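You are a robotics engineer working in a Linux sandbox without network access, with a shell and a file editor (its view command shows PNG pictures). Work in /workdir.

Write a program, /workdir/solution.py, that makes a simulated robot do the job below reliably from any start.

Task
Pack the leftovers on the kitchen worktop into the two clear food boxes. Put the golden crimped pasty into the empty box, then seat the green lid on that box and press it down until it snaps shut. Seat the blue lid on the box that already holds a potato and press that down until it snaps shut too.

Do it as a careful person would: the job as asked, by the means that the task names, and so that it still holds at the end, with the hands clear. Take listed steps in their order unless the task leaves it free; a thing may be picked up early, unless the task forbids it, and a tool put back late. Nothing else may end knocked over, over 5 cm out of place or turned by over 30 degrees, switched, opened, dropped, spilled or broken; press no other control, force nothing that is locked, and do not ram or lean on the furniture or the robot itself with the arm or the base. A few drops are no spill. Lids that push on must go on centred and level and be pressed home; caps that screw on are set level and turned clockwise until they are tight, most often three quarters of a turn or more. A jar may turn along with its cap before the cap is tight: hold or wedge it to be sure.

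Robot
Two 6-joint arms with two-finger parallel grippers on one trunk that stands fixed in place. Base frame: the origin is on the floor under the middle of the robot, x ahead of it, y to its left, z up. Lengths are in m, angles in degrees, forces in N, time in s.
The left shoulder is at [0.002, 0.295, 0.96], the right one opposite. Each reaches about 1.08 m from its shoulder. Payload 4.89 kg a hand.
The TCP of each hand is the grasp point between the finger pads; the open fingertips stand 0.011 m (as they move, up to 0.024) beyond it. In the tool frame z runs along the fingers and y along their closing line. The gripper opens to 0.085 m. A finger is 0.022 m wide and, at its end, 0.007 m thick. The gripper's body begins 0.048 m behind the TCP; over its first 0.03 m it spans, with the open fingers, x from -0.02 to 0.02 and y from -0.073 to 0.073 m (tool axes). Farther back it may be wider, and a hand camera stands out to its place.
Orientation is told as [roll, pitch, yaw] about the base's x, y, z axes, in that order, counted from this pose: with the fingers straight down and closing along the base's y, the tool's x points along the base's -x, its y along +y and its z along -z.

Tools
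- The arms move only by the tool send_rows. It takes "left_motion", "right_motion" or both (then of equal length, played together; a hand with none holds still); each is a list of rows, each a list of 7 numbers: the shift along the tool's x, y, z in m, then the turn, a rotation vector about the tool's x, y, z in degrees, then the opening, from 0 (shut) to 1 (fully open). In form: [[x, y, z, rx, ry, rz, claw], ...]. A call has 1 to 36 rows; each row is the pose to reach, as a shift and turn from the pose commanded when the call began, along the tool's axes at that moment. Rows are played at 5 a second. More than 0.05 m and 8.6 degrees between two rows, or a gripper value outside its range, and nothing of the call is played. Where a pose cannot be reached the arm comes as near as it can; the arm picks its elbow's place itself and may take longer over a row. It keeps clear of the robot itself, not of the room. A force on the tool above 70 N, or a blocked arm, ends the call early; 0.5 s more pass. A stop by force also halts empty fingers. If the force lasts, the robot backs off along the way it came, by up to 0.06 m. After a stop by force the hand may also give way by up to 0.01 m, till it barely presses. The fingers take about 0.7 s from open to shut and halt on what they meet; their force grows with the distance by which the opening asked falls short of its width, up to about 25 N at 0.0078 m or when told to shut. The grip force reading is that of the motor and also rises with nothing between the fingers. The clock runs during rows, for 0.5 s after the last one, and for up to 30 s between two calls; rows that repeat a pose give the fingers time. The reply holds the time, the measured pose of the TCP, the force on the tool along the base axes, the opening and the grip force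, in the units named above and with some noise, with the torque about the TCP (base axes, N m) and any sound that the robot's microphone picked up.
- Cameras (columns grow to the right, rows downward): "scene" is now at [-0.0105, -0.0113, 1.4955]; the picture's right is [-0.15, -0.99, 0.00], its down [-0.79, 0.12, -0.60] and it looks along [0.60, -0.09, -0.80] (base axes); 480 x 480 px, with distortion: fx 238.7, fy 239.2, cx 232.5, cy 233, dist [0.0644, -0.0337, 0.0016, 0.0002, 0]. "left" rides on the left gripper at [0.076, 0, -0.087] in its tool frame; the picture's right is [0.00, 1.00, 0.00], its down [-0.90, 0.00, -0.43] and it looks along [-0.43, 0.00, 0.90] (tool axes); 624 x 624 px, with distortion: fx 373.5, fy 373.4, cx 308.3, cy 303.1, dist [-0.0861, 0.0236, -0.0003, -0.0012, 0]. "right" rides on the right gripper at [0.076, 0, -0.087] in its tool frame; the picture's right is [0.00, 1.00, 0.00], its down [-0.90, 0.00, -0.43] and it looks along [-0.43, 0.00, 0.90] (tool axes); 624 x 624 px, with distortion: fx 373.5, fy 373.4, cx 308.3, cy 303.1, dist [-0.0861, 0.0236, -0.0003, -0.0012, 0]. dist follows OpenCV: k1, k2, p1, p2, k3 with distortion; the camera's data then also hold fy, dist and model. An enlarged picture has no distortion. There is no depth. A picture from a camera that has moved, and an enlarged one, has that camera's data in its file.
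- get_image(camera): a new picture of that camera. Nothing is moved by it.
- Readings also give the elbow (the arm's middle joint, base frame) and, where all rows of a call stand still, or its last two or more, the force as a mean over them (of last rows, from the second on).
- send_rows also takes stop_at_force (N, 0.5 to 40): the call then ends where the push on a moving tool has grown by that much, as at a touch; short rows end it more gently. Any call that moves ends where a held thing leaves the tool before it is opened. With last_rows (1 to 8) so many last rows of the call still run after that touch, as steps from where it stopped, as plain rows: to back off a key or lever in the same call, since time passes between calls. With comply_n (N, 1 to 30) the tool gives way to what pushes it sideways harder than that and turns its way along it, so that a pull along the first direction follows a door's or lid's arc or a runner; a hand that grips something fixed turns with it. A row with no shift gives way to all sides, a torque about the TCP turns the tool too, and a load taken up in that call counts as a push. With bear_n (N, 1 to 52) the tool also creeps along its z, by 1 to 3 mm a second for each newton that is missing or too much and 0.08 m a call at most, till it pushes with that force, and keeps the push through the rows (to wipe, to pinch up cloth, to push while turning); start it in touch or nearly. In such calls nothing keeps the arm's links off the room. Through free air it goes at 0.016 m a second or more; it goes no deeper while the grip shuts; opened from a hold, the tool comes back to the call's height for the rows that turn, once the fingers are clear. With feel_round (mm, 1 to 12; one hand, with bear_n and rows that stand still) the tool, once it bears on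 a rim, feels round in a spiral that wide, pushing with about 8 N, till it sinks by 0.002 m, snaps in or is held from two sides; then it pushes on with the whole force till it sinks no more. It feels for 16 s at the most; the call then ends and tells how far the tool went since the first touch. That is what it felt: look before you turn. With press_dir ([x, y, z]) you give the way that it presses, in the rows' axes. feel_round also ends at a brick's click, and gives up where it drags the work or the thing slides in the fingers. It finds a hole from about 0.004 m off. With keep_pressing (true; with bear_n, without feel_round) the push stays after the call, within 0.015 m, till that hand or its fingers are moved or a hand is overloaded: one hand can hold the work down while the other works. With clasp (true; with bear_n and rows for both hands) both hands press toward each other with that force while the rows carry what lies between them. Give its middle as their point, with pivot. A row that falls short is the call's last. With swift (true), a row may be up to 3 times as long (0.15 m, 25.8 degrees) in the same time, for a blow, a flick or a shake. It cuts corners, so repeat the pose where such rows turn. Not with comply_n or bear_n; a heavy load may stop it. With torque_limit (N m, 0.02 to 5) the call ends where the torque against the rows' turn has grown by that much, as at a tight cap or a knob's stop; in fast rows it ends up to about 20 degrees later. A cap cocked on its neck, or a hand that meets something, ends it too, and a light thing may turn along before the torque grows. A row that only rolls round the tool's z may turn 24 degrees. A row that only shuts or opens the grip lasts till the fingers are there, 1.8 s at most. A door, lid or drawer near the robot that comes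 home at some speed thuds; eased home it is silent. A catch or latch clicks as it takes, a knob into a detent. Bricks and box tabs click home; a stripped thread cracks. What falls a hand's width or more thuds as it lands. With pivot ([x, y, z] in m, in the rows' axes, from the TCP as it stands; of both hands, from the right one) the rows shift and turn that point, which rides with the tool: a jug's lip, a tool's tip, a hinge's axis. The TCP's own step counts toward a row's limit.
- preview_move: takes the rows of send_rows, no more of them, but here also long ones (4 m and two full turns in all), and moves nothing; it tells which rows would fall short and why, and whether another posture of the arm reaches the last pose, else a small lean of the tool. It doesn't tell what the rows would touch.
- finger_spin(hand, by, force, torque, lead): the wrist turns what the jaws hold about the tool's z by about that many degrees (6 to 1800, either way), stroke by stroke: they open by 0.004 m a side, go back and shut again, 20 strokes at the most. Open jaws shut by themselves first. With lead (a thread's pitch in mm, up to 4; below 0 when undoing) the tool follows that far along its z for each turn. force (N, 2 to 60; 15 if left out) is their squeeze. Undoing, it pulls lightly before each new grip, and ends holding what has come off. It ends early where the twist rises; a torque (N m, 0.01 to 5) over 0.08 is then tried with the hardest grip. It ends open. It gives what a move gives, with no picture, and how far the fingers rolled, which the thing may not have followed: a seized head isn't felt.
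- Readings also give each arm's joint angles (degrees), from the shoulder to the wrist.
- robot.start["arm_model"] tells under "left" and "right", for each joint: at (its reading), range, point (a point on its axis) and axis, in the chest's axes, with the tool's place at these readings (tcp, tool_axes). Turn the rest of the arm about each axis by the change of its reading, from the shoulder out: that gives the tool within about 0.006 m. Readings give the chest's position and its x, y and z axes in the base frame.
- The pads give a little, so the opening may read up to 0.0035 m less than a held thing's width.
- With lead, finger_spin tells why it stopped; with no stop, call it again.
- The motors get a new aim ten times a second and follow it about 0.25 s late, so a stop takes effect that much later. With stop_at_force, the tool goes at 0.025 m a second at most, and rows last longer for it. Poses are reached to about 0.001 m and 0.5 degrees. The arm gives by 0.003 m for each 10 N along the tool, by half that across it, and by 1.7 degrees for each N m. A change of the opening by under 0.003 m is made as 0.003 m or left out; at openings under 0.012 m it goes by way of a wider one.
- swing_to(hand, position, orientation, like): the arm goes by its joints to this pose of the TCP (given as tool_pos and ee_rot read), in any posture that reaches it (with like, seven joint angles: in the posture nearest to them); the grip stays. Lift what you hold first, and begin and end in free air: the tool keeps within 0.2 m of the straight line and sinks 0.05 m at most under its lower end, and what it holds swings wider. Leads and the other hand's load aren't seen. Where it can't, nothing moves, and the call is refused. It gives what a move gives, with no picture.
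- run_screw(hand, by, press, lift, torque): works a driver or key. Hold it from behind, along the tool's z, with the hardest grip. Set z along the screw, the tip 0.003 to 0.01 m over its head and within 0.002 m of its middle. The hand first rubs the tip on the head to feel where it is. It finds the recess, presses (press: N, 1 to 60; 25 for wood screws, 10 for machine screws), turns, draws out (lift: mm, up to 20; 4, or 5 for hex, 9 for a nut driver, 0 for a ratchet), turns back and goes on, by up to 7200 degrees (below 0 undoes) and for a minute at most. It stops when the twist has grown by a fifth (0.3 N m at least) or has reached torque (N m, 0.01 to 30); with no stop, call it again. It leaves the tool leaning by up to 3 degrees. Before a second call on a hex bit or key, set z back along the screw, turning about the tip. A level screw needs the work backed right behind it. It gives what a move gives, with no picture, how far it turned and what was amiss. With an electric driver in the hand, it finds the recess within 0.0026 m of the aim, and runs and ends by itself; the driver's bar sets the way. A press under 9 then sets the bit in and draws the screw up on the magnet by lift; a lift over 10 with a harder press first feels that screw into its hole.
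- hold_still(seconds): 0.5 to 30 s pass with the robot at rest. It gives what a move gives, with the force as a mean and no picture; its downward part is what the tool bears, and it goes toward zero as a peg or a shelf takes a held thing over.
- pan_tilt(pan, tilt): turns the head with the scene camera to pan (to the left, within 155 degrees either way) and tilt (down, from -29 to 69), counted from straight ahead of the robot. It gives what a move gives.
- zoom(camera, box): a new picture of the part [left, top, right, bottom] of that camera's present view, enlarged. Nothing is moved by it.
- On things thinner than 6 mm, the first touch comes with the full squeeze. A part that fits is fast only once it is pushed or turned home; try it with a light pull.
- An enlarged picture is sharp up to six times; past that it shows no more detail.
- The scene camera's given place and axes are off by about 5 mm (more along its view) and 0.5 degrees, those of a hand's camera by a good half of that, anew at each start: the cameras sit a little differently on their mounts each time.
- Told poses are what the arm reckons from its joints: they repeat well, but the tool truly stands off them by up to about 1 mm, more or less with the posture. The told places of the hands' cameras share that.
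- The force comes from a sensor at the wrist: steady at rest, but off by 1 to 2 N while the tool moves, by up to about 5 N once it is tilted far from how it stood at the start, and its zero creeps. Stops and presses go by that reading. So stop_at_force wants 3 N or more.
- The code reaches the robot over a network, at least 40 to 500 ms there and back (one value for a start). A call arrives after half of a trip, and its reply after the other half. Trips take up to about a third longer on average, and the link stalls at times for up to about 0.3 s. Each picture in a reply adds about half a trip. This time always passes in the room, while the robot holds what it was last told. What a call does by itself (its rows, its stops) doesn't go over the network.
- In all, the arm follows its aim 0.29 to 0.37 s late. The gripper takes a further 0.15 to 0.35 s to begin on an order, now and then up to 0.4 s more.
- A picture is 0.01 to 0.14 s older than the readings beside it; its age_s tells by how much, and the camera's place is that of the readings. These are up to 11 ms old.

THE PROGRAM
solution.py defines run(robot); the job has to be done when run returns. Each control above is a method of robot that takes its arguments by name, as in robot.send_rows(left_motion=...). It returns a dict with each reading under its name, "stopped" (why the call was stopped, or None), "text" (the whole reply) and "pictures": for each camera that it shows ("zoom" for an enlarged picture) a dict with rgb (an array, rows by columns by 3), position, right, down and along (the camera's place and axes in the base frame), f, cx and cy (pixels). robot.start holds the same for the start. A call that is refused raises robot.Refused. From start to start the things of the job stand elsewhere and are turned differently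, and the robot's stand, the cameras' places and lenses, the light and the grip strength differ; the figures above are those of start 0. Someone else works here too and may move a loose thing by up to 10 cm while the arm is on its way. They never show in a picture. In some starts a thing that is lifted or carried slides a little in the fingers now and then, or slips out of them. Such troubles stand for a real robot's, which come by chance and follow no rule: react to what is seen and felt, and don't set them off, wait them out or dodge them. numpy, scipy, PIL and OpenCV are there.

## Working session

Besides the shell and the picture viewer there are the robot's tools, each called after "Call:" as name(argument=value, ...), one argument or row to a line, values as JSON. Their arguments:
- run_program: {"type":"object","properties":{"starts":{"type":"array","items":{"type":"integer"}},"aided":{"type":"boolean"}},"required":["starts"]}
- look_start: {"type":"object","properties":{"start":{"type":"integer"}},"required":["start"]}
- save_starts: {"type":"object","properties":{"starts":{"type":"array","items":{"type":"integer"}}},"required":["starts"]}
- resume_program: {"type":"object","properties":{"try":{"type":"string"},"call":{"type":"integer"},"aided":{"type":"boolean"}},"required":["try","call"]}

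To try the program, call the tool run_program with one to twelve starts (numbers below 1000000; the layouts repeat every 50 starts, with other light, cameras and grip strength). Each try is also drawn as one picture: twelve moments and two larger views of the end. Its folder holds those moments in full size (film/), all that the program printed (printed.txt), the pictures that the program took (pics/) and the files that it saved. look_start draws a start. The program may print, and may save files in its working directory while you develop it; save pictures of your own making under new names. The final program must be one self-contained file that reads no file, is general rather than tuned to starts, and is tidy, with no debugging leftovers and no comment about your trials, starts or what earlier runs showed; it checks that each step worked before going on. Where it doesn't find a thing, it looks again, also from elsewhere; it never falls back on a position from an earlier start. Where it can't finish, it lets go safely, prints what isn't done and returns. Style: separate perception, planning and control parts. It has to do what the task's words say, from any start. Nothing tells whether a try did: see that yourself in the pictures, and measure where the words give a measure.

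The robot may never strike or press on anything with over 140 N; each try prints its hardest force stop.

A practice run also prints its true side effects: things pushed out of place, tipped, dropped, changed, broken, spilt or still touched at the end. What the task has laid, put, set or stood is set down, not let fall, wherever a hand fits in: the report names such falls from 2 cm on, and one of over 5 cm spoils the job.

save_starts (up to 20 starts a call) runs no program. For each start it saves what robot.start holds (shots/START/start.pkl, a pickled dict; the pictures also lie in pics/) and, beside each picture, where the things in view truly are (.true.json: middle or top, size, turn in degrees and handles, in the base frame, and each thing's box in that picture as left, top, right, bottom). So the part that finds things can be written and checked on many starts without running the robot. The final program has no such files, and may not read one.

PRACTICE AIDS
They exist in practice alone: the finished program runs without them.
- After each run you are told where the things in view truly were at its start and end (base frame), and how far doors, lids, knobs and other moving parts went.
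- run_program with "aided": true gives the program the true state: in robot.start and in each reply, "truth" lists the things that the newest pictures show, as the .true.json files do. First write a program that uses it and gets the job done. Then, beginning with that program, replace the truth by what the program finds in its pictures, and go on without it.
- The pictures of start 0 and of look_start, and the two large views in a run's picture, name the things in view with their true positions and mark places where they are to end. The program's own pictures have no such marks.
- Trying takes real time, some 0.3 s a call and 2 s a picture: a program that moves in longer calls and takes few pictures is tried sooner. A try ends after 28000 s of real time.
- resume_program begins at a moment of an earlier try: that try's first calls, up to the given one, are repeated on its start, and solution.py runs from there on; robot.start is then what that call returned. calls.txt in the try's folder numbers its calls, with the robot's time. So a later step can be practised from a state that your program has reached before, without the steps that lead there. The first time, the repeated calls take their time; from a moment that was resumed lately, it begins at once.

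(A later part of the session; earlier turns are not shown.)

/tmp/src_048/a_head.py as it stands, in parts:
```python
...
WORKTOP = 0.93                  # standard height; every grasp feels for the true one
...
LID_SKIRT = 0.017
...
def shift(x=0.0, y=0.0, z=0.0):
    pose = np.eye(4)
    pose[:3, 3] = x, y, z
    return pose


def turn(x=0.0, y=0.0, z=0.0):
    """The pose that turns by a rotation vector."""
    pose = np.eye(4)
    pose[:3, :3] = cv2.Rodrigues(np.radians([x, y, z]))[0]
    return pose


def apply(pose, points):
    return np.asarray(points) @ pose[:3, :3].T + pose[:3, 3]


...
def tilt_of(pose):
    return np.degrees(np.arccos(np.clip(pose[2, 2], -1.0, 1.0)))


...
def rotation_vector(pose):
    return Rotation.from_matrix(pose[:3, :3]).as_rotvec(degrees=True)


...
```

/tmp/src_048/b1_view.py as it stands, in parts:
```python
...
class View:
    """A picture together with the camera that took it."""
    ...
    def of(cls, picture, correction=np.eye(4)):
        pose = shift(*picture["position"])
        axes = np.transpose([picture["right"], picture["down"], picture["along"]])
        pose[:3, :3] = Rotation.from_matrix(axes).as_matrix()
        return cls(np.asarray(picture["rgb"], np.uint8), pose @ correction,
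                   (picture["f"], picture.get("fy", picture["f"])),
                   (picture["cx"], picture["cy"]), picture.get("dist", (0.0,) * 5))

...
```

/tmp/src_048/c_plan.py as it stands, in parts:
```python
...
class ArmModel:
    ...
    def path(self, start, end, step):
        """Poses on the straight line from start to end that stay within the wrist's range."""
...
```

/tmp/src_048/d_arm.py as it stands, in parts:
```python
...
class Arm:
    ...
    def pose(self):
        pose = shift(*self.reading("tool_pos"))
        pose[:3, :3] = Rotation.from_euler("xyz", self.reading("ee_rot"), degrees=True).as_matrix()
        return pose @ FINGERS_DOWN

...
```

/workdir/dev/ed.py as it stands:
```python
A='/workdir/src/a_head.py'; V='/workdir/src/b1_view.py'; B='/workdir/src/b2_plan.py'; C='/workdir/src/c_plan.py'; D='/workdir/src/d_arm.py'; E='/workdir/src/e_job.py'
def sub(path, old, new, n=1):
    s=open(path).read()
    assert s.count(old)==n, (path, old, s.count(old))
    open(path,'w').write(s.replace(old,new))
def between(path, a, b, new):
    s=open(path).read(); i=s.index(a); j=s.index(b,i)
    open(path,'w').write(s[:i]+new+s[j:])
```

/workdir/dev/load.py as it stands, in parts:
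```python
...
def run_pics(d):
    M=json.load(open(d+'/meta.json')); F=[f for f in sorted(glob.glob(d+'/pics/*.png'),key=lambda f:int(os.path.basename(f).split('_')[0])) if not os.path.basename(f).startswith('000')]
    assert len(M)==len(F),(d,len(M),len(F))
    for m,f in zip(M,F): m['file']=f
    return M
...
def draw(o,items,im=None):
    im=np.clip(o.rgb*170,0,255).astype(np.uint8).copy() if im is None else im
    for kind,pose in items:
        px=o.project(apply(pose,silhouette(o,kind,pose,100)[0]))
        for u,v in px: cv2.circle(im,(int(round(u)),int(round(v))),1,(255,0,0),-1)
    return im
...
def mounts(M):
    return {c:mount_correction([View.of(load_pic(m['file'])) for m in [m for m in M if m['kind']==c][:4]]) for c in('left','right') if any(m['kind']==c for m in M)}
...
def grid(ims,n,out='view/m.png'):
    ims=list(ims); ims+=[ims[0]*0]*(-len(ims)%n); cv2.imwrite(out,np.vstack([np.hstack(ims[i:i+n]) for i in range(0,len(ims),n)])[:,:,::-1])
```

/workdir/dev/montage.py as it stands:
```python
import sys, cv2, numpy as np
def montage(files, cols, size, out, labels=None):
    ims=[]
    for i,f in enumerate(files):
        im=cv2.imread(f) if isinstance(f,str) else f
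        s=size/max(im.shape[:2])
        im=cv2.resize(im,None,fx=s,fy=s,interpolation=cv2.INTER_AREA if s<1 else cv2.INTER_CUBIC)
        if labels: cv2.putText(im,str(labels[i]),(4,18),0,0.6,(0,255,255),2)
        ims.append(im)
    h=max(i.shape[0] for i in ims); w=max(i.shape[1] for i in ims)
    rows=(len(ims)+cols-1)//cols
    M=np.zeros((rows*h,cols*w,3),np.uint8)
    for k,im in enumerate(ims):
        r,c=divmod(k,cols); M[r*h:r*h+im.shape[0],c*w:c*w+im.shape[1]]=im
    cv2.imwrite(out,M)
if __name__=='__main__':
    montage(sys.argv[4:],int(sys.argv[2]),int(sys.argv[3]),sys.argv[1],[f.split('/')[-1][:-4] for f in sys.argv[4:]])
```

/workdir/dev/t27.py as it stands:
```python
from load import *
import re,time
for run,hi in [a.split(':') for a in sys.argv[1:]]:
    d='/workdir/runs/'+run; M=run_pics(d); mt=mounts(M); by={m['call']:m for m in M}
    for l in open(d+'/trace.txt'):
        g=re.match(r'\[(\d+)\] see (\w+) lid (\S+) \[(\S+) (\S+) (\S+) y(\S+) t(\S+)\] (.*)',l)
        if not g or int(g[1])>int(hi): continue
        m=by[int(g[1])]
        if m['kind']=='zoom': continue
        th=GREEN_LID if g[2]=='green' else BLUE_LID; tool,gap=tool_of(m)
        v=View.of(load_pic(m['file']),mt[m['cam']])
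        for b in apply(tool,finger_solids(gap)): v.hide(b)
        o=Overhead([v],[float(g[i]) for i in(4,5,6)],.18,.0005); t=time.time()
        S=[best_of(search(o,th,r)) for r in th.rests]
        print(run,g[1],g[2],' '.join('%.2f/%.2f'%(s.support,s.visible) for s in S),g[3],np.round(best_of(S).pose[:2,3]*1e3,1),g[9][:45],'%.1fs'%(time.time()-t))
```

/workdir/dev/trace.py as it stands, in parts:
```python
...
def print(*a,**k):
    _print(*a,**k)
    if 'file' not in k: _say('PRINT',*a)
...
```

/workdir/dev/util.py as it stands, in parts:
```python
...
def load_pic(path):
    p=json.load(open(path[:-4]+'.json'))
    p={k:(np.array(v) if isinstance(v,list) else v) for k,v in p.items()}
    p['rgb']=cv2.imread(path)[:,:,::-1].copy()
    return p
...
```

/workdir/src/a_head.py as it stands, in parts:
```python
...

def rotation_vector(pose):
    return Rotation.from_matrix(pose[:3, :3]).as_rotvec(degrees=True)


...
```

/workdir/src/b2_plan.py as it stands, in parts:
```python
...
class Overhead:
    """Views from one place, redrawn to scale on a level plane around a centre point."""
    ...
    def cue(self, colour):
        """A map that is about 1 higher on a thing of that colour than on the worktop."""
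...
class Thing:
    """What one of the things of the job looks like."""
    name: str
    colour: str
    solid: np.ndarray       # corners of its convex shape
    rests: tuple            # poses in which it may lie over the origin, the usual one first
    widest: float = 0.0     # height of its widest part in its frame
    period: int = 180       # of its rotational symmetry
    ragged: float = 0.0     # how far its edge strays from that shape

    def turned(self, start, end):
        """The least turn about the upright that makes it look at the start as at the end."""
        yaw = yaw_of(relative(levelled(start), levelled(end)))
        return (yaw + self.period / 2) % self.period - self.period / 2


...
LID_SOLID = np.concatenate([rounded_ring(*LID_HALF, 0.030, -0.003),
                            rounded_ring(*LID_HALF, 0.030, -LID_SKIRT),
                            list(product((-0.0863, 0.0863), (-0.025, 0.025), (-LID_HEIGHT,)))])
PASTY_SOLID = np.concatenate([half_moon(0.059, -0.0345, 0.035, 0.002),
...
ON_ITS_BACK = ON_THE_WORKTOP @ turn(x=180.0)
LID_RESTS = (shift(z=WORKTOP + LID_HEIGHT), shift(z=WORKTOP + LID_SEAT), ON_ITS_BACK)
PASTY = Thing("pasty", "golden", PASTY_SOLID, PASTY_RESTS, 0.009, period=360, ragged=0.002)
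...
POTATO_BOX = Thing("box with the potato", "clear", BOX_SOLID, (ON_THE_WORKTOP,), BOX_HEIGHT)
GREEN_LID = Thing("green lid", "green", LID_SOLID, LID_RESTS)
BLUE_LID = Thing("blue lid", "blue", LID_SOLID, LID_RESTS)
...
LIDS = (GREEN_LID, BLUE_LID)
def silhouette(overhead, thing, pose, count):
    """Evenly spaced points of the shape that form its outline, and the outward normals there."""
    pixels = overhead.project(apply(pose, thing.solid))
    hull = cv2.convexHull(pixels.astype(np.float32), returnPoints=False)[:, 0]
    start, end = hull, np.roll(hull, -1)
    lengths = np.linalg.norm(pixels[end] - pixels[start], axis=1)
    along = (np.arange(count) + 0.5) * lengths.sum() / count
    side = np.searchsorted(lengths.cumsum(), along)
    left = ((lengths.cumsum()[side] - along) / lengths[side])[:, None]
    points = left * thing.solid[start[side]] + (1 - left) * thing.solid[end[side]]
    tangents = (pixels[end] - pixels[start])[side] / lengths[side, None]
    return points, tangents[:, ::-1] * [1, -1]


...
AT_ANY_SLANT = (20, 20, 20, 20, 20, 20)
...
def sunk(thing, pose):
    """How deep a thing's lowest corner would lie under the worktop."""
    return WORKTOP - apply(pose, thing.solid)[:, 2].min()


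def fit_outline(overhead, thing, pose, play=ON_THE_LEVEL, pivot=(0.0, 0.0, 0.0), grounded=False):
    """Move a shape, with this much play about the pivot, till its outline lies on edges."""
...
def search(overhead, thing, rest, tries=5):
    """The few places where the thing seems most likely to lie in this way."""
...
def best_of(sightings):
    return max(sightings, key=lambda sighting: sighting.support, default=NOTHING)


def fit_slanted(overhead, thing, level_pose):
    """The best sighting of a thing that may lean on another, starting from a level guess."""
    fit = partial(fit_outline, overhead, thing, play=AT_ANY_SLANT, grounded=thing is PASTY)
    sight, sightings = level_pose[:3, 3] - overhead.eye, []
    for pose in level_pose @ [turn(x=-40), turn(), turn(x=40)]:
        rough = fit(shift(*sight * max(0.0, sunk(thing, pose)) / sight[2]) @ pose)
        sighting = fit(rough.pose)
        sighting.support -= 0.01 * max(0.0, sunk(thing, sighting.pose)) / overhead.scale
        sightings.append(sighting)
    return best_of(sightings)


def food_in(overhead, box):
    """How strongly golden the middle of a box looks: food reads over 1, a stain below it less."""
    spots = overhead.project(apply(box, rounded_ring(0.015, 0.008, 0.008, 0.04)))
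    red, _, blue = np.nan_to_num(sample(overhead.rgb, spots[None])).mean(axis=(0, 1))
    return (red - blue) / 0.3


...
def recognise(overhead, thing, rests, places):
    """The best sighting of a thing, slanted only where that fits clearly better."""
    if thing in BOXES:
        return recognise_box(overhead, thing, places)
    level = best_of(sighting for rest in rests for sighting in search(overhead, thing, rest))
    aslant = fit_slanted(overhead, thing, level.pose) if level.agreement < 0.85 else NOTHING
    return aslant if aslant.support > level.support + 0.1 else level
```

```bash
cd /workdir && python3 - <<'E'
import sys; sys.path.insert(0,'dev')
from ed import *
sub(B,"""    ragged: float = 0.0     # how far its edge strays from that shape
""","""    ragged: float = 0.0     # how far its edge strays from that shape
    tab_tips: int = 0       # so many of the last corners stand out from the body on thin tabs
""")
sub(B,'LID_SOLID, LID_RESTS)','LID_SOLID, LID_RESTS, tab_tips=4)',2)
sub(B,"""    start, end = hull, np.roll(hull, -1)
""","""    on_tab = hull >= len(pixels) - thing.tab_tips
    real_edges = on_tab == np.roll(on_tab, -1)
    start, end = hull[real_edges], np.roll(hull, -1)[real_edges]
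""")
sub('dev/t27.py',"S=[best_of(search(o,th,r)) for r in th.rests]","S=[best_of(search(o,th,r)) for r in th.rests]; r=recognise(o,th,th.rests,{}) if best_of(S).agreement<.85 else best_of(S)")
sub('dev/t27.py',"np.round(best_of(S).pose[:2,3]*1e3,1)","'%.2f'%r.support,np.round(apply(r.pose,(0,0,-.0085))*1e3,1),'t%.1f'%tilt_of(r.pose)")
E
cd dev; export OMP_NUM_THREADS=1; (python3 t27.py 048_start6:175 048_start8:190 > /tmp/a.txt &  python3 t27.py 048_start4:150 048_start2:160 048_start17:190 > /tmp/b.txt; wait); cat /tmp/a.txt /tmp/b.txt | cut -c10-150 | sed 's/ \[0.9.*$//'
```

```text
6 47 green 0.94/1.00 0.33/1.00 0.54/1.00 0.94/1.00 0.94 [ 493.3 -175.1  948.5] t0.0 TRUE [0.494, -0.175, 0.948] y-91.0 t0
6 61 green 0.42/0.42 0.22/0.36 0.39/0.42 0.42/0.42 0.42 [ 477.6 -177.6  948.5] t0.0 TRUE [0.478, -0.177, 0.948] y-90.0 t0
6 63 green 0.94/1.00 0.27/1.00 0.52/1.00 0.94/1.00 0.94 [ 478.  -176.9  948.5] t0.0 TRUE [0.478, -0.177, 0.948] y-90.0 t0
6 77 green 0.44/0.44 0.22/0.38 0.39/0.45 0.44/0.44 0.44 [ 495.3 -163.3  948.5] t0.0 TRUE [0.496, -0.163, 0.948] y-92.0 t0
6 79 green 0.95/1.00 0.27/1.00 0.54/1.00 0.95/1.00 0.95 [ 495.2 -162.7  948.5] t0.0 TRUE [0.496, -0.163, 0.948] y-92.0 t0
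6 104 green 0.36/1.00 0.92/1.00 0.47/1.00 0.92/1.00 0.92 [782.9 -47.2 990.8] t0.0 TRUE [0.783, -0.047, 0.991] y-84.0 t0
6 118 blue 1.00/1.00 0.27/1.00 0.48/1.00 1.00/1.00 1.00 [519.7 334.8 948.5] t0.0 TRUE [0.52, 0.335, 0.948] y-91.0 t0
6 131 blue 1.00/1.00 0.27/1.00 0.47/1.00 1.00/1.00 1.00 [519.4 334.8 948.5] t0.0 TRUE [0.52, 0.335, 0.948] y-91.0 t0
6 143 blue 0.50/0.50 0.27/0.36 0.48/0.50 0.47/0.48 0.50 [486.1 336.  948.5] t0.0 TRUE [0.486, 0.335, 0.948] y-83.0 t0
6 145 blue 1.00/1.00 0.25/1.00 0.47/1.00 1.00/1.00 1.00 [485.9 335.5 948.5] t0.0 TRUE [0.486, 0.335, 0.948] y-83.0 t0
6 162 blue 0.64/0.83 0.31/0.84 0.81/0.84 0.66/0.83 0.81 [637.6 145.7 938.5] t180.0 TRUE [0.639, 0.148, 0.938] y-99.0 t180
6 164 blue 0.72/1.00 0.28/1.00 0.86/1.00 0.72/1.00 0.86 [638.1 149.2 938.5] t180.0 TRUE [0.639, 0.148, 0.938] y-99.0 t180
6 174 blue 0.72/1.00 0.28/1.00 0.86/1.00 0.72/1.00 0.86 [638.5 149.4 938.5] t180.0 TRUE [0.639, 0.148, 0.938] y-99.0 t180
8 54 green 0.95/1.00 0.28/1.00 0.48/1.00 0.95/1.00 0.95 [ 451.8 -301.1  948.5] t0.0 TRUE [0.452, -0.302, 0.948] y-96.0 t0
8 73 green 0.36/1.00 0.98/1.00 0.45/1.00 0.98/1.00 0.98 [ 713.3 -205.2  990.8] t0.0 TRUE [0.714, -0.206, 0.991] y-8.0 t0
8 84 green 0.38/1.00 0.72/1.00 0.47/1.00 0.98/1.00 0.97 [ 714.6 -194.8  995.5] t10.1 TRUE [0.715, -0.196, 0.995] y-7.0 t11
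8 96 green 0.42/1.00 0.64/1.00 0.39/1.00 0.94/1.00 0.94 [ 713.2 -197.8  995.6] t9.8 TRUE [0.714, -0.199, 0.996] y-7.0 t10
8 109 green 0.31/1.00 0.47/1.00 0.25/0.89 1.00/1.00 1.00 [ 716.8 -175.   993.4] t15.5 TRUE [0.717, -0.177, 0.993] y-5.0 t16
8 120 green 0.33/1.00 0.31/1.00 0.39/1.00 1.00/1.00 0.81 [ 717.4 -170.3  981.2] t173.2 TRUE [0.719, -0.169, 0.992] y-7.0 t20
8 132 green 0.27/0.95 0.34/1.00 0.43/1.00 0.98/1.00 0.78 [ 717.  -173.1  979.7] t173.6 TRUE [0.718, -0.172, 0.992] y-7.0 t18
8 144 green 0.30/0.95 0.51/1.00 0.46/1.00 0.97/1.00 0.97 [ 717.2 -174.5  993.5] t15.6 TRUE [0.717, -0.176, 0.993] y-6.0 t16
8 156 green 0.38/1.00 0.75/1.00 0.42/1.00 0.97/1.00 0.97 [ 716.5 -178.8  993.6] t14.2 TRUE [0.717, -0.18, 0.994] y-6.0 t14
8 176 green 0.42/1.00 0.41/1.00 0.40/1.00 0.97/1.00 0.95 [ 712.2 -208.6  995.4] t9.4 TRUE [0.713, -0.21, 0.996] y-7.0 t9
8 188 green 0.34/1.00 0.98/1.00 0.45/1.00 0.98/1.00 0.98 [ 713.4 -205.8  990.8] t0.0 TRUE [0.714, -0.207, 0.991] y-7.0 t0
4 47 green 0.95/1.00 0.31/1.00 0.53/1.00 0.95/1.00 0.95 [ 475.1 -235.4  948.5] t0.0 TRUE [0.475, -0.235, 0.948] y-93.0 t0
4 63 green 0.36/0.36 0.22/0.30 0.36/0.39 0.36/0.36 0.36 [ 457.3 -221.7  948.5] t0.0 TRUE [0.456, -0.222, 0.948] y-80.0 t0
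4 65 green 0.95/1.00 0.30/1.00 0.72/1.00 0.95/1.00 0.95 [ 456.6 -222.1  948.5] t0.0 TRUE [0.456, -0.222, 0.948] y-80.0 t0
4 90 green 0.36/1.00 1.00/1.00 0.45/1.00 1.00/1.00 1.00 [735.4  15.9 990.8] t0.0 TRUE [0.736, 0.016, 0.991] y-18.0 t0
4 106 blue 1.00/1.00 0.28/1.00 0.47/1.00 1.00/1.00 1.00 [520.9 273.1 948.5] t0.0 TRUE [0.521, 0.273, 0.948] y-93.0 t0
4 122 blue 1.00/1.00 0.26/1.00 0.50/1.00 1.00/1.00 1.00 [518.  273.1 948.5] t0.0 TRUE [0.518, 0.273, 0.948] y-93.0 t0
4 136 blue 0.72/0.89 0.27/0.84 0.80/0.94 0.75/0.89 0.80 [625.9 143.3 938.5] t180.0 TRUE [0.625, 0.142, 0.938] y-116.0 t180
4 138 blue 0.73/1.00 0.30/1.00 0.85/1.00 0.73/1.00 0.85 [626.5 143.9 938.5] t180.0 TRUE [0.625, 0.142, 0.938] y-116.0 t180
4 148 blue 0.73/1.00 0.30/1.00 0.84/1.00 0.73/1.00 0.84 [626.6 144.1 938.5] t180.0 TRUE [0.625, 0.142, 0.938] y-116.0 t180
2 50 green 0.95/1.00 0.33/1.00 0.58/1.00 0.95/1.00 0.95 [ 488.  -195.3  948.5] t0.0 TRUE [0.488, -0.196, 0.948] y-92.0 t0
2 65 green 0.94/1.00 0.27/1.00 0.48/1.00 0.94/1.00 0.94 [ 517.7 -198.7  948.5] t0.0 TRUE [0.518, -0.199, 0.948] y-92.0 t0
2 90 green 0.40/1.00 0.95/1.00 0.44/1.00 0.95/1.00 0.95 [685.6 113.1 990.8] t0.0 TRUE [0.686, 0.113, 0.991] y-117.0 t0
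2 105 blue 1.00/1.00 0.27/0.69 0.50/1.00 1.00/1.00 1.00 [528.2 313.2 948.5] t0.0 TRUE [0.529, 0.313, 0.948] y-92.0 t0
2 128 blue 0.42/1.00 0.53/0.80 0.41/1.00 0.75/0.75 0.75 [484.9 145.1 995.8] t13.9 TRUE [0.486, 0.145, 0.994] y-94.0 t14
2 130 blue 0.42/1.00 0.61/1.00 0.38/1.00 1.00/1.00 1.00 [484.6 144.8 995.1] t14.0 TRUE [0.486, 0.145, 0.994] y-94.0 t14
2 142 blue 0.45/1.00 0.70/1.00 0.39/1.00 1.00/1.00 1.00 [483.5 144.9 995.4] t14.4 TRUE [0.484, 0.145, 0.994] y-94.0 t15
2 154 blue 0.42/1.00 0.62/1.00 0.39/1.00 1.00/1.00 1.00 [480.3 145.1 994.8] t16.2 TRUE [0.481, 0.145, 0.993] y-93.0 t17
17 71 green 0.95/1.00 0.28/1.00 0.50/1.00 0.95/1.00 0.95 [ 465.9 -173.5  948.5] t0.0 TRUE [0.466, -0.173, 0.948] y-88.0 t0
17 83 green 0.09/0.09 0.06/0.06 0.12/0.12 0.11/0.11 0.12 [ 490.5 -233.2  938.5] t180.0 TRUE [0.487, -0.156, 0.948] y-57.0 t0
17 85 green 0.45/0.45 0.27/0.36 0.47/0.48 0.45/0.45 0.47 [ 487.  -154.4  938.5] t180.0 TRUE [0.487, -0.156, 0.948] y-57.0 t0
17 87 green 0.98/1.00 0.31/1.00 0.52/1.00 0.98/1.00 0.98 [ 486.8 -155.9  948.5] t0.0 TRUE [0.487, -0.156, 0.948] y-57.0 t0
17 101 green 0.55/0.55 0.27/0.48 0.48/0.53 0.55/0.55 0.55 [746.1 -92.5 948.5] t0.0 TRUE [0.747, -0.093, 0.948] y-55.0 t0
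17 103 green 1.00/1.00 0.28/1.00 0.50/1.00 1.00/1.00 1.00 [746.4 -92.5 948.5] t0.0 TRUE [0.747, -0.093, 0.948] y-55.0 t0
17 129 green 0.36/1.00 0.95/1.00 0.45/1.00 0.95/1.00 0.95 [ 622.8 -143.6  990.8] t0.0 TRUE [0.622, -0.144, 0.991] y-79.0 t0
17 146 blue 1.00/1.00 0.25/1.00 0.42/1.00 1.00/1.00 1.00 [469.9 337.6 948.5] t0.0 TRUE [0.47, 0.337, 0.948] y-88.0 t0
17 173 blue 0.38/1.00 1.00/1.00 0.47/1.00 1.00/1.00 1.00 [469.  166.8 990.8] t0.0 TRUE [0.469, 0.166, 0.991] y-88.0 t0
```

```bash
cd /workdir/dev && cat > t28.py <<'E'
from load import *
from dataclasses import replace
O=[]
for run,call,c in (('048_start6',164,(.638,.149,.93)),('048_start4',138,(.626,.144,.93))):
    d='/workdir/runs/'+run; M=run_pics(d); mt=mounts(M); m={m['call']:m for m in M}[call]
    v=View.of(load_pic(m['file']),mt[m['cam']]); o=Overhead([v],c,.12,.0005); s=best_of(search(o,BLUE_LID,ON_ITS_BACK)); O.append((o,s))
for x,w in product((.0863,.087,.088,.089),(.023,.025)):
    th=replace(BLUE_LID,solid=np.concatenate([LID_SOLID[:-4],list(product((-x,x),(-w,w),(-.027,)))]))
    print(x,w,[round(fit_outline(o,th,s.pose).support,2) for o,s in O])
grid([draw(o,[(BLUE_LID,s.pose)]) for o,s in O]+[draw(o,[(BLUE_LID,s.pose)],np.dstack([np.nan_to_num(o.cue('blue'))*200]*3).astype(np.uint8)) for o,s in O],2,'/tmp/m.png')
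E
python3 t28.py
```

```text
0.0863 0.023 [np.float32(0.88), np.float32(0.83)]
0.0863 0.025 [np.float32(0.86), np.float32(0.8)]
0.087 0.023 [np.float32(0.84), np.float32(0.77)]
0.087 0.025 [np.float32(0.81), np.float32(0.8)]
0.088 0.023 [np.float32(0.73), np.float32(0.75)]
0.088 0.025 [np.float32(0.75), np.float32(0.77)]
0.089 0.023 [np.float32(0.72), np.float32(0.72)]
0.089 0.025 [np.float32(0.73), np.float32(0.73)]
```

View /tmp/m.png

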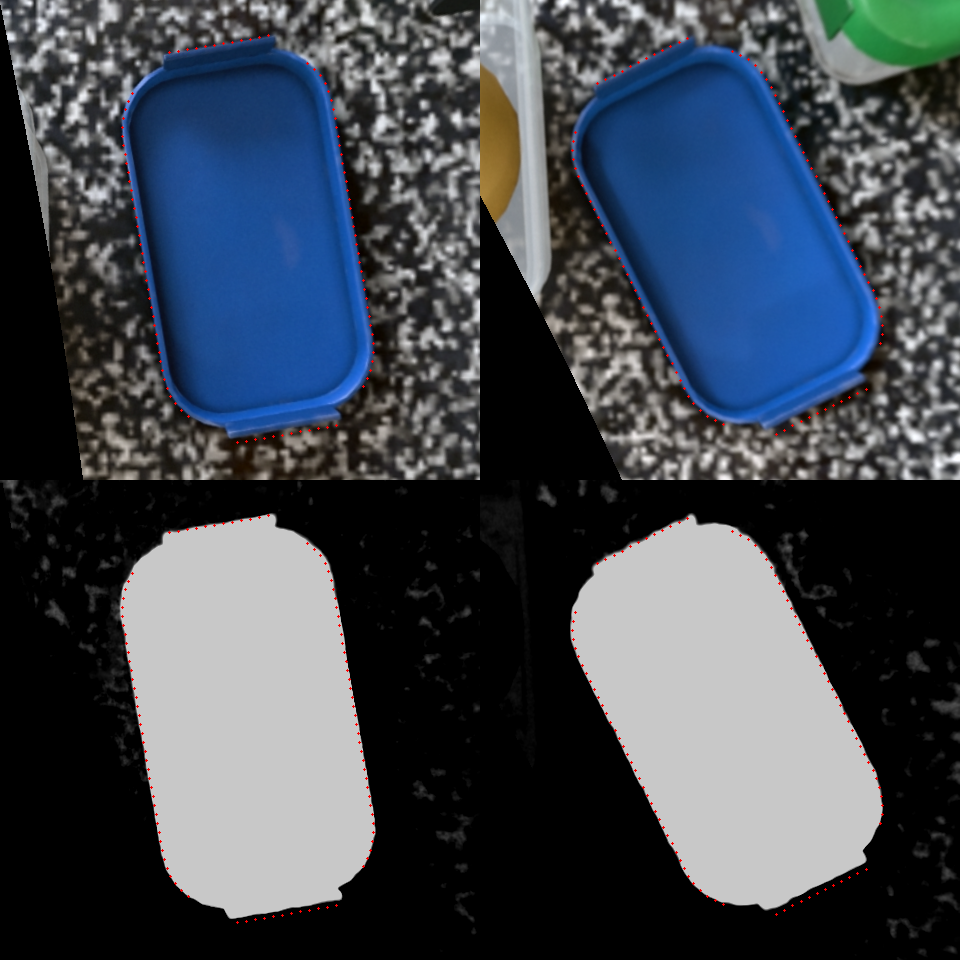

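```bash
cd /workdir/dev && python3 - <<'E'
s=open('t28.py').read()
s=s.replace("for x,w in product((.0863,.087,.088,.089),(.023,.025)):","for x,w,z in product((.084,.085,.086,.087),(.025,),(.021,.023,.025,.027)):").replace("(-.027,)","(-z,)").replace("print(x,w,[round(fit_outline(o,th,s.pose).support,2) for o,s in O])","print(x,w,z,[('%.2f'%f.support,f.pose[:2,3]*1e3) for f in [fit_outline(o,th,s.pose) for o,s in O]])")
open('t28.py','w').write(s)
E
python3 t28.py
```

```text
0.084 0.025 0.021 [('0.81', array([637.97, 148.09])), ('0.81', array([625.73, 142.37]))]
0.084 0.025 0.023 [('0.78', array([638.01, 148.28])), ('0.80', array([625.85, 142.59]))]
0.084 0.025 0.025 [('0.78', array([637.99, 148.2 ])), ('0.83', array([625.88, 142.65]))]
0.084 0.025 0.027 [('0.90', array([638.02, 148.29])), ('0.98', array([625.77, 142.44]))]
0.085 0.025 0.021 [('0.81', array([637.99, 148.16])), ('0.81', array([625.73, 142.37]))]
0.085 0.025 0.023 [('0.80', array([637.99, 148.17])), ('0.86', array([626.08, 143.04]))]
0.085 0.025 0.025 [('0.91', array([638.  , 148.29])), ('1.00', array([625.78, 142.49]))]
0.085 0.025 0.027 [('1.00', array([637.92, 147.9 ])), ('0.98', array([625.78, 142.51]))]
0.086 0.025 0.021 [('0.80', array([637.99, 148.16])), ('0.88', array([625.77, 142.41]))]
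0.086 0.025 0.023 [('0.92', array([637.98, 148.21])), ('1.00', array([625.79, 142.51]))]
0.086 0.025 0.025 [('1.00', array([637.92, 147.92])), ('0.92', array([625.88, 142.7 ]))]
0.086 0.025 0.027 [('0.86', array([638.1 , 148.88])), ('0.85', array([626.32, 143.61]))]
0.087 0.025 0.021 [('0.98', array([637.98, 148.13])), ('1.00', array([625.8 , 142.53]))]
0.087 0.025 0.023 [('0.97', array([637.93, 147.96])), ('0.86', array([626.01, 142.94]))]
0.087 0.025 0.025 [('0.86', array([638.11, 148.95])), ('0.86', array([626.36, 143.67]))]
0.087 0.025 0.027 [('0.81', array([637.56, 145.69])), ('0.80', array([626.95, 144.81]))]
```

```bash
cd /workdir && python3 - <<'E'
import sys; sys.path.insert(0,'dev')
from ed import *
sub(B,"(-0.0863, 0.0863)","(-0.085, 0.085)")
sub(A,"def rotation_vector(pose):","def overturned(pose):\n    return pose[2, 2] < 0.0\n\n\ndef rotation_vector(pose):")
s=open(B).read(); i=s.index("    level = best_of(sighting for rest in rests")
s=s[:i]+'''    sightings = [sighting for rest in rests for sighting in search(overhead, thing, rest)]
    level = best_of(sightings)
    if level.agreement >= 0.85:
        return level
    guesses = [level]
    if thing in LIDS:
        guesses.append(best_of(sighting for sighting in sightings
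                               if overturned(sighting.pose) != overturned(level.pose)))
    aslant = best_of(fit_slanted(overhead, thing, guess.pose) for guess in guesses if guess.support)
    return aslant if aslant.support > level.support + 0.1 else level


'''
open(B,'w').write(s)
E
cd dev; export OMP_NUM_THREADS=1; (python3 t27.py 048_start6:175 048_start8:190 035_start8:300 035_start9:300 > /tmp/a.txt &  python3 t27.py 048_start4:150 048_start2:160 046_start21:400 046_start3:400 046_start19:400 > /tmp/b.txt; wait); cat /tmp/a.txt /tmp/b.txt | sed 's/ \[0.9.*$//; s/_start/./' | grep -v '\(0.9.\|1.00\) \[.*t0.0 TRUE.* t0$' | cut -d' ' -f1,2,7-
```

```text
048.6 61 0.42/0.42 0.42 [ 477.6 -177.6  948.5] t0.0 TRUE [0.478, -0.177, 0.948] y-90.0 t0
048.6 77 0.44/0.44 0.44 [ 495.3 -163.3  948.5] t0.0 TRUE [0.496, -0.163, 0.948] y-92.0 t0
048.6 143 0.47/0.48 0.50 [486.1 336.  948.5] t0.0 TRUE [0.486, 0.335, 0.948] y-83.0 t0
048.6 162 0.66/0.83 0.84 [637.8 146.9 938.5] t180.0 TRUE [0.639, 0.148, 0.938] y-99.0 t180
048.6 164 0.72/1.00 1.00 [637.9 147.9 938.5] t180.0 TRUE [0.639, 0.148, 0.938] y-99.0 t180
048.6 174 0.72/1.00 1.00 [638.3 148.1 938.5] t180.0 TRUE [0.639, 0.148, 0.938] y-99.0 t180
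048.8 84 0.98/1.00 0.97 [ 714.6 -194.8  995.5] t10.1 TRUE [0.715, -0.196, 0.995] y-7.0 t11
048.8 96 0.94/1.00 0.94 [ 713.2 -197.8  995.6] t9.8 TRUE [0.714, -0.199, 0.996] y-7.0 t10
048.8 109 1.00/1.00 1.00 [ 716.8 -175.   993.4] t15.5 TRUE [0.717, -0.177, 0.993] y-5.0 t16
048.8 120 1.00/1.00 1.00 [ 717.9 -167.8  991.7] t19.5 TRUE [0.719, -0.169, 0.992] y-7.0 t20
048.8 132 0.98/1.00 0.98 [ 717.6 -171.2  992.6] t17.7 TRUE [0.718, -0.172, 0.992] y-7.0 t18
048.8 144 0.97/1.00 0.97 [ 717.2 -174.5  993.5] t15.6 TRUE [0.717, -0.176, 0.993] y-6.0 t16
048.8 156 0.97/1.00 0.97 [ 716.5 -178.8  993.6] t14.2 TRUE [0.717, -0.18, 0.994] y-6.0 t14
048.8 176 0.97/1.00 0.97 [ 712.4 -208.7  995.4] t9.3 TRUE [0.713, -0.21, 0.996] y-7.0 t9
048.4 63 0.36/0.36 0.38 [ 456.6 -222.1  938.5] t180.0 TRUE [0.456, -0.222, 0.948] y-80.0 t0
048.4 136 0.75/0.89 0.92 [625.1 141.9 938.5] t180.0 TRUE [0.625, 0.142, 0.938] y-116.0 t180
048.4 138 0.73/1.00 0.98 [625.8 142.5 938.5] t180.0 TRUE [0.625, 0.142, 0.938] y-116.0 t180
048.4 148 0.73/1.00 0.96 [625.9 142.7 938.5] t180.0 TRUE [0.625, 0.142, 0.938] y-116.0 t180
048.2 128 0.75/0.75 0.75 [484.9 145.1 995.8] t13.9 TRUE [0.486, 0.145, 0.994] y-94.0 t14
048.2 130 1.00/1.00 1.00 [484.6 144.8 995.1] t14.0 TRUE [0.486, 0.145, 0.994] y-94.0 t14
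048.2 142 1.00/1.00 1.00 [483.5 144.9 995.4] t14.4 TRUE [0.484, 0.145, 0.994] y-94.0 t15
048.2 154 1.00/1.00 1.00 [480.3 145.1 994.8] t16.2 TRUE [0.481, 0.145, 0.993] y-93.0 t17
046.21 60 0.99/1.00 0.99 [624.  126.6 968.5] t41.7 TRUE [0.624, 0.127, 0.969] y-25.0 t42
046.21 76 0.55/0.97 0.76 [628.2 131.6 958.6] t149.3 TRUE [0.626, 0.127, 0.968] y-25.0 t41
046.21 78 0.69/0.72 0.70 [625.7 126.3 967.5] t41.2 TRUE [0.626, 0.127, 0.968] y-25.0 t41
046.21 80 1.00/1.00 1.00 [625.7 126.1 968.6] t40.6 TRUE [0.626, 0.127, 0.968] y-25.0 t41
046.21 92 0.57/1.00 0.75 [630.7 136.5 962.6] t146.8 TRUE [0.629, 0.132, 0.97] y-24.0 t43
046.21 94 0.75/0.77 0.77 [628.9 131.3 969.4] t43.3 TRUE [0.629, 0.132, 0.97] y-24.0 t43
046.21 96 0.57/1.00 0.75 [630.6 136.3 962.3] t146.7 TRUE [0.629, 0.132, 0.97] y-24.0 t43
046.21 98 0.61/0.61 0.55 [643.2 135.  938.5] t180.0 TRUE [0.629, 0.132, 0.97] y-24.0 t43
046.21 100 1.00/1.00 1.00 [628.7 131.6 969.6] t43.2 TRUE [0.629, 0.132, 0.97] y-24.0 t43
046.21 112 1.00/1.00 1.00 [631.5 133.5 969.9] t43.2 TRUE [0.632, 0.134, 0.97] y-24.0 t44
046.21 124 0.98/1.00 0.98 [633.3 136.6 970.2] t45.8 TRUE [0.633, 0.137, 0.971] y-24.0 t46
046.21 136 0.97/1.00 0.98 [629.9 139.6 969.8] t45.2 TRUE [0.63, 0.14, 0.97] y-25.0 t45
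046.21 228 0.92/1.00 0.92 [656.3 205.8 994.5] t9.5 TRUE [0.656, 0.206, 0.996] y-33.0 t10
046.3 105 0.52/0.56 0.41 [555.3 294.5 938.5] t180.0 TRUE [0.543, 0.296, 0.982] y-80.0 t24
046.3 107 1.00/1.00 1.00 [543.  295.9 982.2] t24.1 TRUE [0.543, 0.296, 0.982] y-80.0 t24
046.3 120 1.00/1.00 1.00 [570.4 292.2 967.9] t39.3 TRUE [0.571, 0.292, 0.968] y-57.0 t40
046.19 121 0.99/1.00 1.00 [562.4 -42.2 998.5] t10.9 TRUE [0.562, -0.042, 0.998] y-89.0 t11
046.19 131 0.99/1.00 0.99 [563.9 -41.6 995.8] t9.7 TRUE [0.564, -0.041, 0.996] y-88.0 t9
046.19 144 0.99/1.00 0.99 [645.9 -41.9 968.6] t41.5 TRUE [0.645, -0.042, 0.969] y-91.0 t43
046.19 149 1.00/1.00 1.00 [645.4 -42.  969.1] t41.8 TRUE [0.645, -0.042, 0.969] y-91.0 t43
046.19 207 0.99/1.00 1.00 [576.7 159.2 968.3] t40.5 TRUE [0.576, 0.159, 0.968] y-82.0 t41
046.19 212 0.98/1.00 0.98 [576.7 159.2 967.6] t40.5 TRUE [0.576, 0.159, 0.968] y-82.0 t41
046.19 224 1.00/1.00 1.00 [565.2 157.8 972.3] t48.3 TRUE [0.564, 0.158, 0.972] y-83.0 t49
```

```bash
cd /workdir && python3 - <<'E'
import sys; sys.path.insert(0,'dev')
from ed import *
between(B,"def fit_slanted(","def food_in(",'''def fit_slanted(overhead, thing, guesses):
    """The best sighting of a thing that may lean on another, starting from rough guesses."""
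    fit = partial(fit_outline, overhead, thing, play=AT_ANY_SLANT, grounded=thing is PASTY)
    sightings = []
    for pose in guesses:
        sight = pose[:3, 3] - overhead.eye
        rough = fit(shift(*sight * max(0.0, sunk(thing, pose)) / sight[2]) @ pose)
        sighting = fit(rough.pose)
        sighting.support -= 0.01 * max(0.0, sunk(thing, sighting.pose)) / overhead.scale
        sightings.append(sighting)
    return best_of(sightings)


''')
s=open(B).read(); i=s.index("    sightings = [sighting for rest in rests")
s=s[:i]+'''    sightings = [best_of(search(overhead, thing, rest)) for rest in rests]
    level = best_of(sightings)
    if level.agreement >= 0.85:
        return level
    slants = [turn(x=-40), turn(), turn(x=40)]
    aslant = fit_slanted(overhead, thing, level.pose @ slants)
    if thing in LIDS and aslant.support > 0.2:  # its outline is nearly the same either way up
        upright = best_of(sighting for sighting in sightings if not overturned(sighting.pose))
        flipped = aslant.pose @ shift(z=-LID_SKIRT) @ turn(x=180.0)
        aslant = best_of([aslant, fit_slanted(overhead, thing, [flipped, *upright.pose @ slants])])
        if aslant.agreement < 0.8:
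            return level
    return aslant if aslant.support > level.support + 0.1 else level


'''
open(B,'w').write(s)
E
cd dev; export OMP_NUM_THREADS=1; (python3 t27.py 048_start8:190 046_start3:400 > /tmp/a.txt &  python3 t27.py 046_start21:140 046_start19:210 > /tmp/b.txt; wait); cat /tmp/a.txt /tmp/b.txt | sed 's/ \[0.9.*$//; s/_start/./' | grep -v '\(0.9.\|1.00\) \[.*t0.0 TRUE.* t0$' | cut -d' ' -f1,2,7-
```

```text
048.8 84 0.98/1.00 0.97 [ 714.6 -194.8  995.5] t10.1 TRUE [0.715, -0.196, 0.995] y-7.0 t11
048.8 96 0.94/1.00 0.94 [ 713.2 -197.8  995.6] t9.8 TRUE [0.714, -0.199, 0.996] y-7.0 t10
048.8 109 1.00/1.00 1.00 [ 716.8 -175.   993.4] t15.5 TRUE [0.717, -0.177, 0.993] y-5.0 t16
048.8 120 1.00/1.00 1.00 [ 718.  -167.7  991.7] t19.5 TRUE [0.719, -0.169, 0.992] y-7.0 t20
048.8 132 0.98/1.00 0.98 [ 717.5 -171.2  992.6] t17.8 TRUE [0.718, -0.172, 0.992] y-7.0 t18
048.8 144 0.97/1.00 0.97 [ 717.2 -174.5  993.5] t15.6 TRUE [0.717, -0.176, 0.993] y-6.0 t16
048.8 156 0.97/1.00 0.97 [ 716.5 -178.8  993.6] t14.2 TRUE [0.717, -0.18, 0.994] y-6.0 t14
048.8 176 0.97/1.00 0.97 [ 712.4 -208.7  995.4] t9.3 TRUE [0.713, -0.21, 0.996] y-7.0 t9
046.3 105 0.52/0.56 0.41 [555.3 294.5 938.5] t180.0 TRUE [0.543, 0.296, 0.982] y-80.0 t24
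046.3 107 1.00/1.00 1.00 [543.  295.9 982.2] t24.1 TRUE [0.543, 0.296, 0.982] y-80.0 t24
046.3 120 1.00/1.00 1.00 [570.4 292.2 967.9] t39.3 TRUE [0.571, 0.292, 0.968] y-57.0 t40
046.21 60 0.99/1.00 0.99 [624.  126.6 968.5] t41.7 TRUE [0.624, 0.127, 0.969] y-25.0 t42
046.21 76 0.55/0.97 0.92 [625.3 125.7 969.3] t40.4 TRUE [0.626, 0.127, 0.968] y-25.0 t41
046.21 78 0.69/0.72 0.70 [625.7 126.3 967.5] t41.2 TRUE [0.626, 0.127, 0.968] y-25.0 t41
046.21 80 1.00/1.00 1.00 [625.7 126.1 968.7] t40.6 TRUE [0.626, 0.127, 0.968] y-25.0 t41
046.21 92 0.57/1.00 0.98 [628.6 131.8 969.5] t43.4 TRUE [0.629, 0.132, 0.97] y-24.0 t43
046.21 94 0.75/0.77 0.77 [628.9 131.3 969.4] t43.3 TRUE [0.629, 0.132, 0.97] y-24.0 t43
046.21 96 0.57/1.00 0.98 [628.5 131.7 969.4] t43.3 TRUE [0.629, 0.132, 0.97] y-24.0 t43
046.21 98 0.61/0.61 0.55 [643.2 135.  938.5] t180.0 TRUE [0.629, 0.132, 0.97] y-24.0 t43
046.21 100 1.00/1.00 1.00 [628.7 131.6 969.6] t43.2 TRUE [0.629, 0.132, 0.97] y-24.0 t43
046.21 112 1.00/1.00 1.00 [631.5 133.5 970.1] t43.1 TRUE [0.632, 0.134, 0.97] y-24.0 t44
046.21 124 0.98/1.00 0.98 [633.3 136.6 970.2] t45.8 TRUE [0.633, 0.137, 0.971] y-24.0 t46
046.21 136 0.97/1.00 0.98 [629.9 139.6 969.8] t45.2 TRUE [0.63, 0.14, 0.97] y-25.0 t45
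046.19 121 0.99/1.00 1.00 [562.4 -42.2 998.5] t10.9 TRUE [0.562, -0.042, 0.998] y-89.0 t11
046.19 131 0.99/1.00 0.99 [563.9 -41.6 995.8] t9.7 TRUE [0.564, -0.041, 0.996] y-88.0 t9
046.19 144 0.99/1.00 0.99 [645.9 -41.9 968.6] t41.5 TRUE [0.645, -0.042, 0.969] y-91.0 t43
046.19 149 1.00/1.00 1.00 [645.4 -42.  969.1] t41.8 TRUE [0.645, -0.042, 0.969] y-91.0 t43
046.19 207 0.99/1.00 1.00 [576.7 159.2 968.3] t40.5 TRUE [0.576, 0.159, 0.968] y-82.0 t41
```

```bash
cd /workdir/dev && cat > t29.py <<'E'
from load import *
ims=[]
for run in ('048_start6','048_start4','048_start9','047_start13','048_start16','048_start2','048_start10','048_start11'):
    M=run_pics('/workdir/runs/'+run)
    o=Overhead([View.of(load_pic(m['file'])) for m in M[:3]],(0.72,0,WORKTOP+.02),(.52,.65),.0015)
    g=o.rgb; fine,coarse=(cv2.GaussianBlur(g,(0,0),s/o.scale) for s in(.001,.004))
    c=abs(fine-coarse).min(axis=2)
    busy=cv2.medianBlur(np.uint8(np.clip(c*1000,0,255)),15)
    bare=(busy>0.35*np.percentile(busy[o.seen],85))&o.seen
    im=np.clip(g*170,0,255).astype(np.uint8); im[~bare,0]=255
    ims.append(cv2.resize(im,None,fx=.55,fy=.55))
grid(ims,4,'/tmp/m.png')
E
python3 t29.py
```

```text
(no output)
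```

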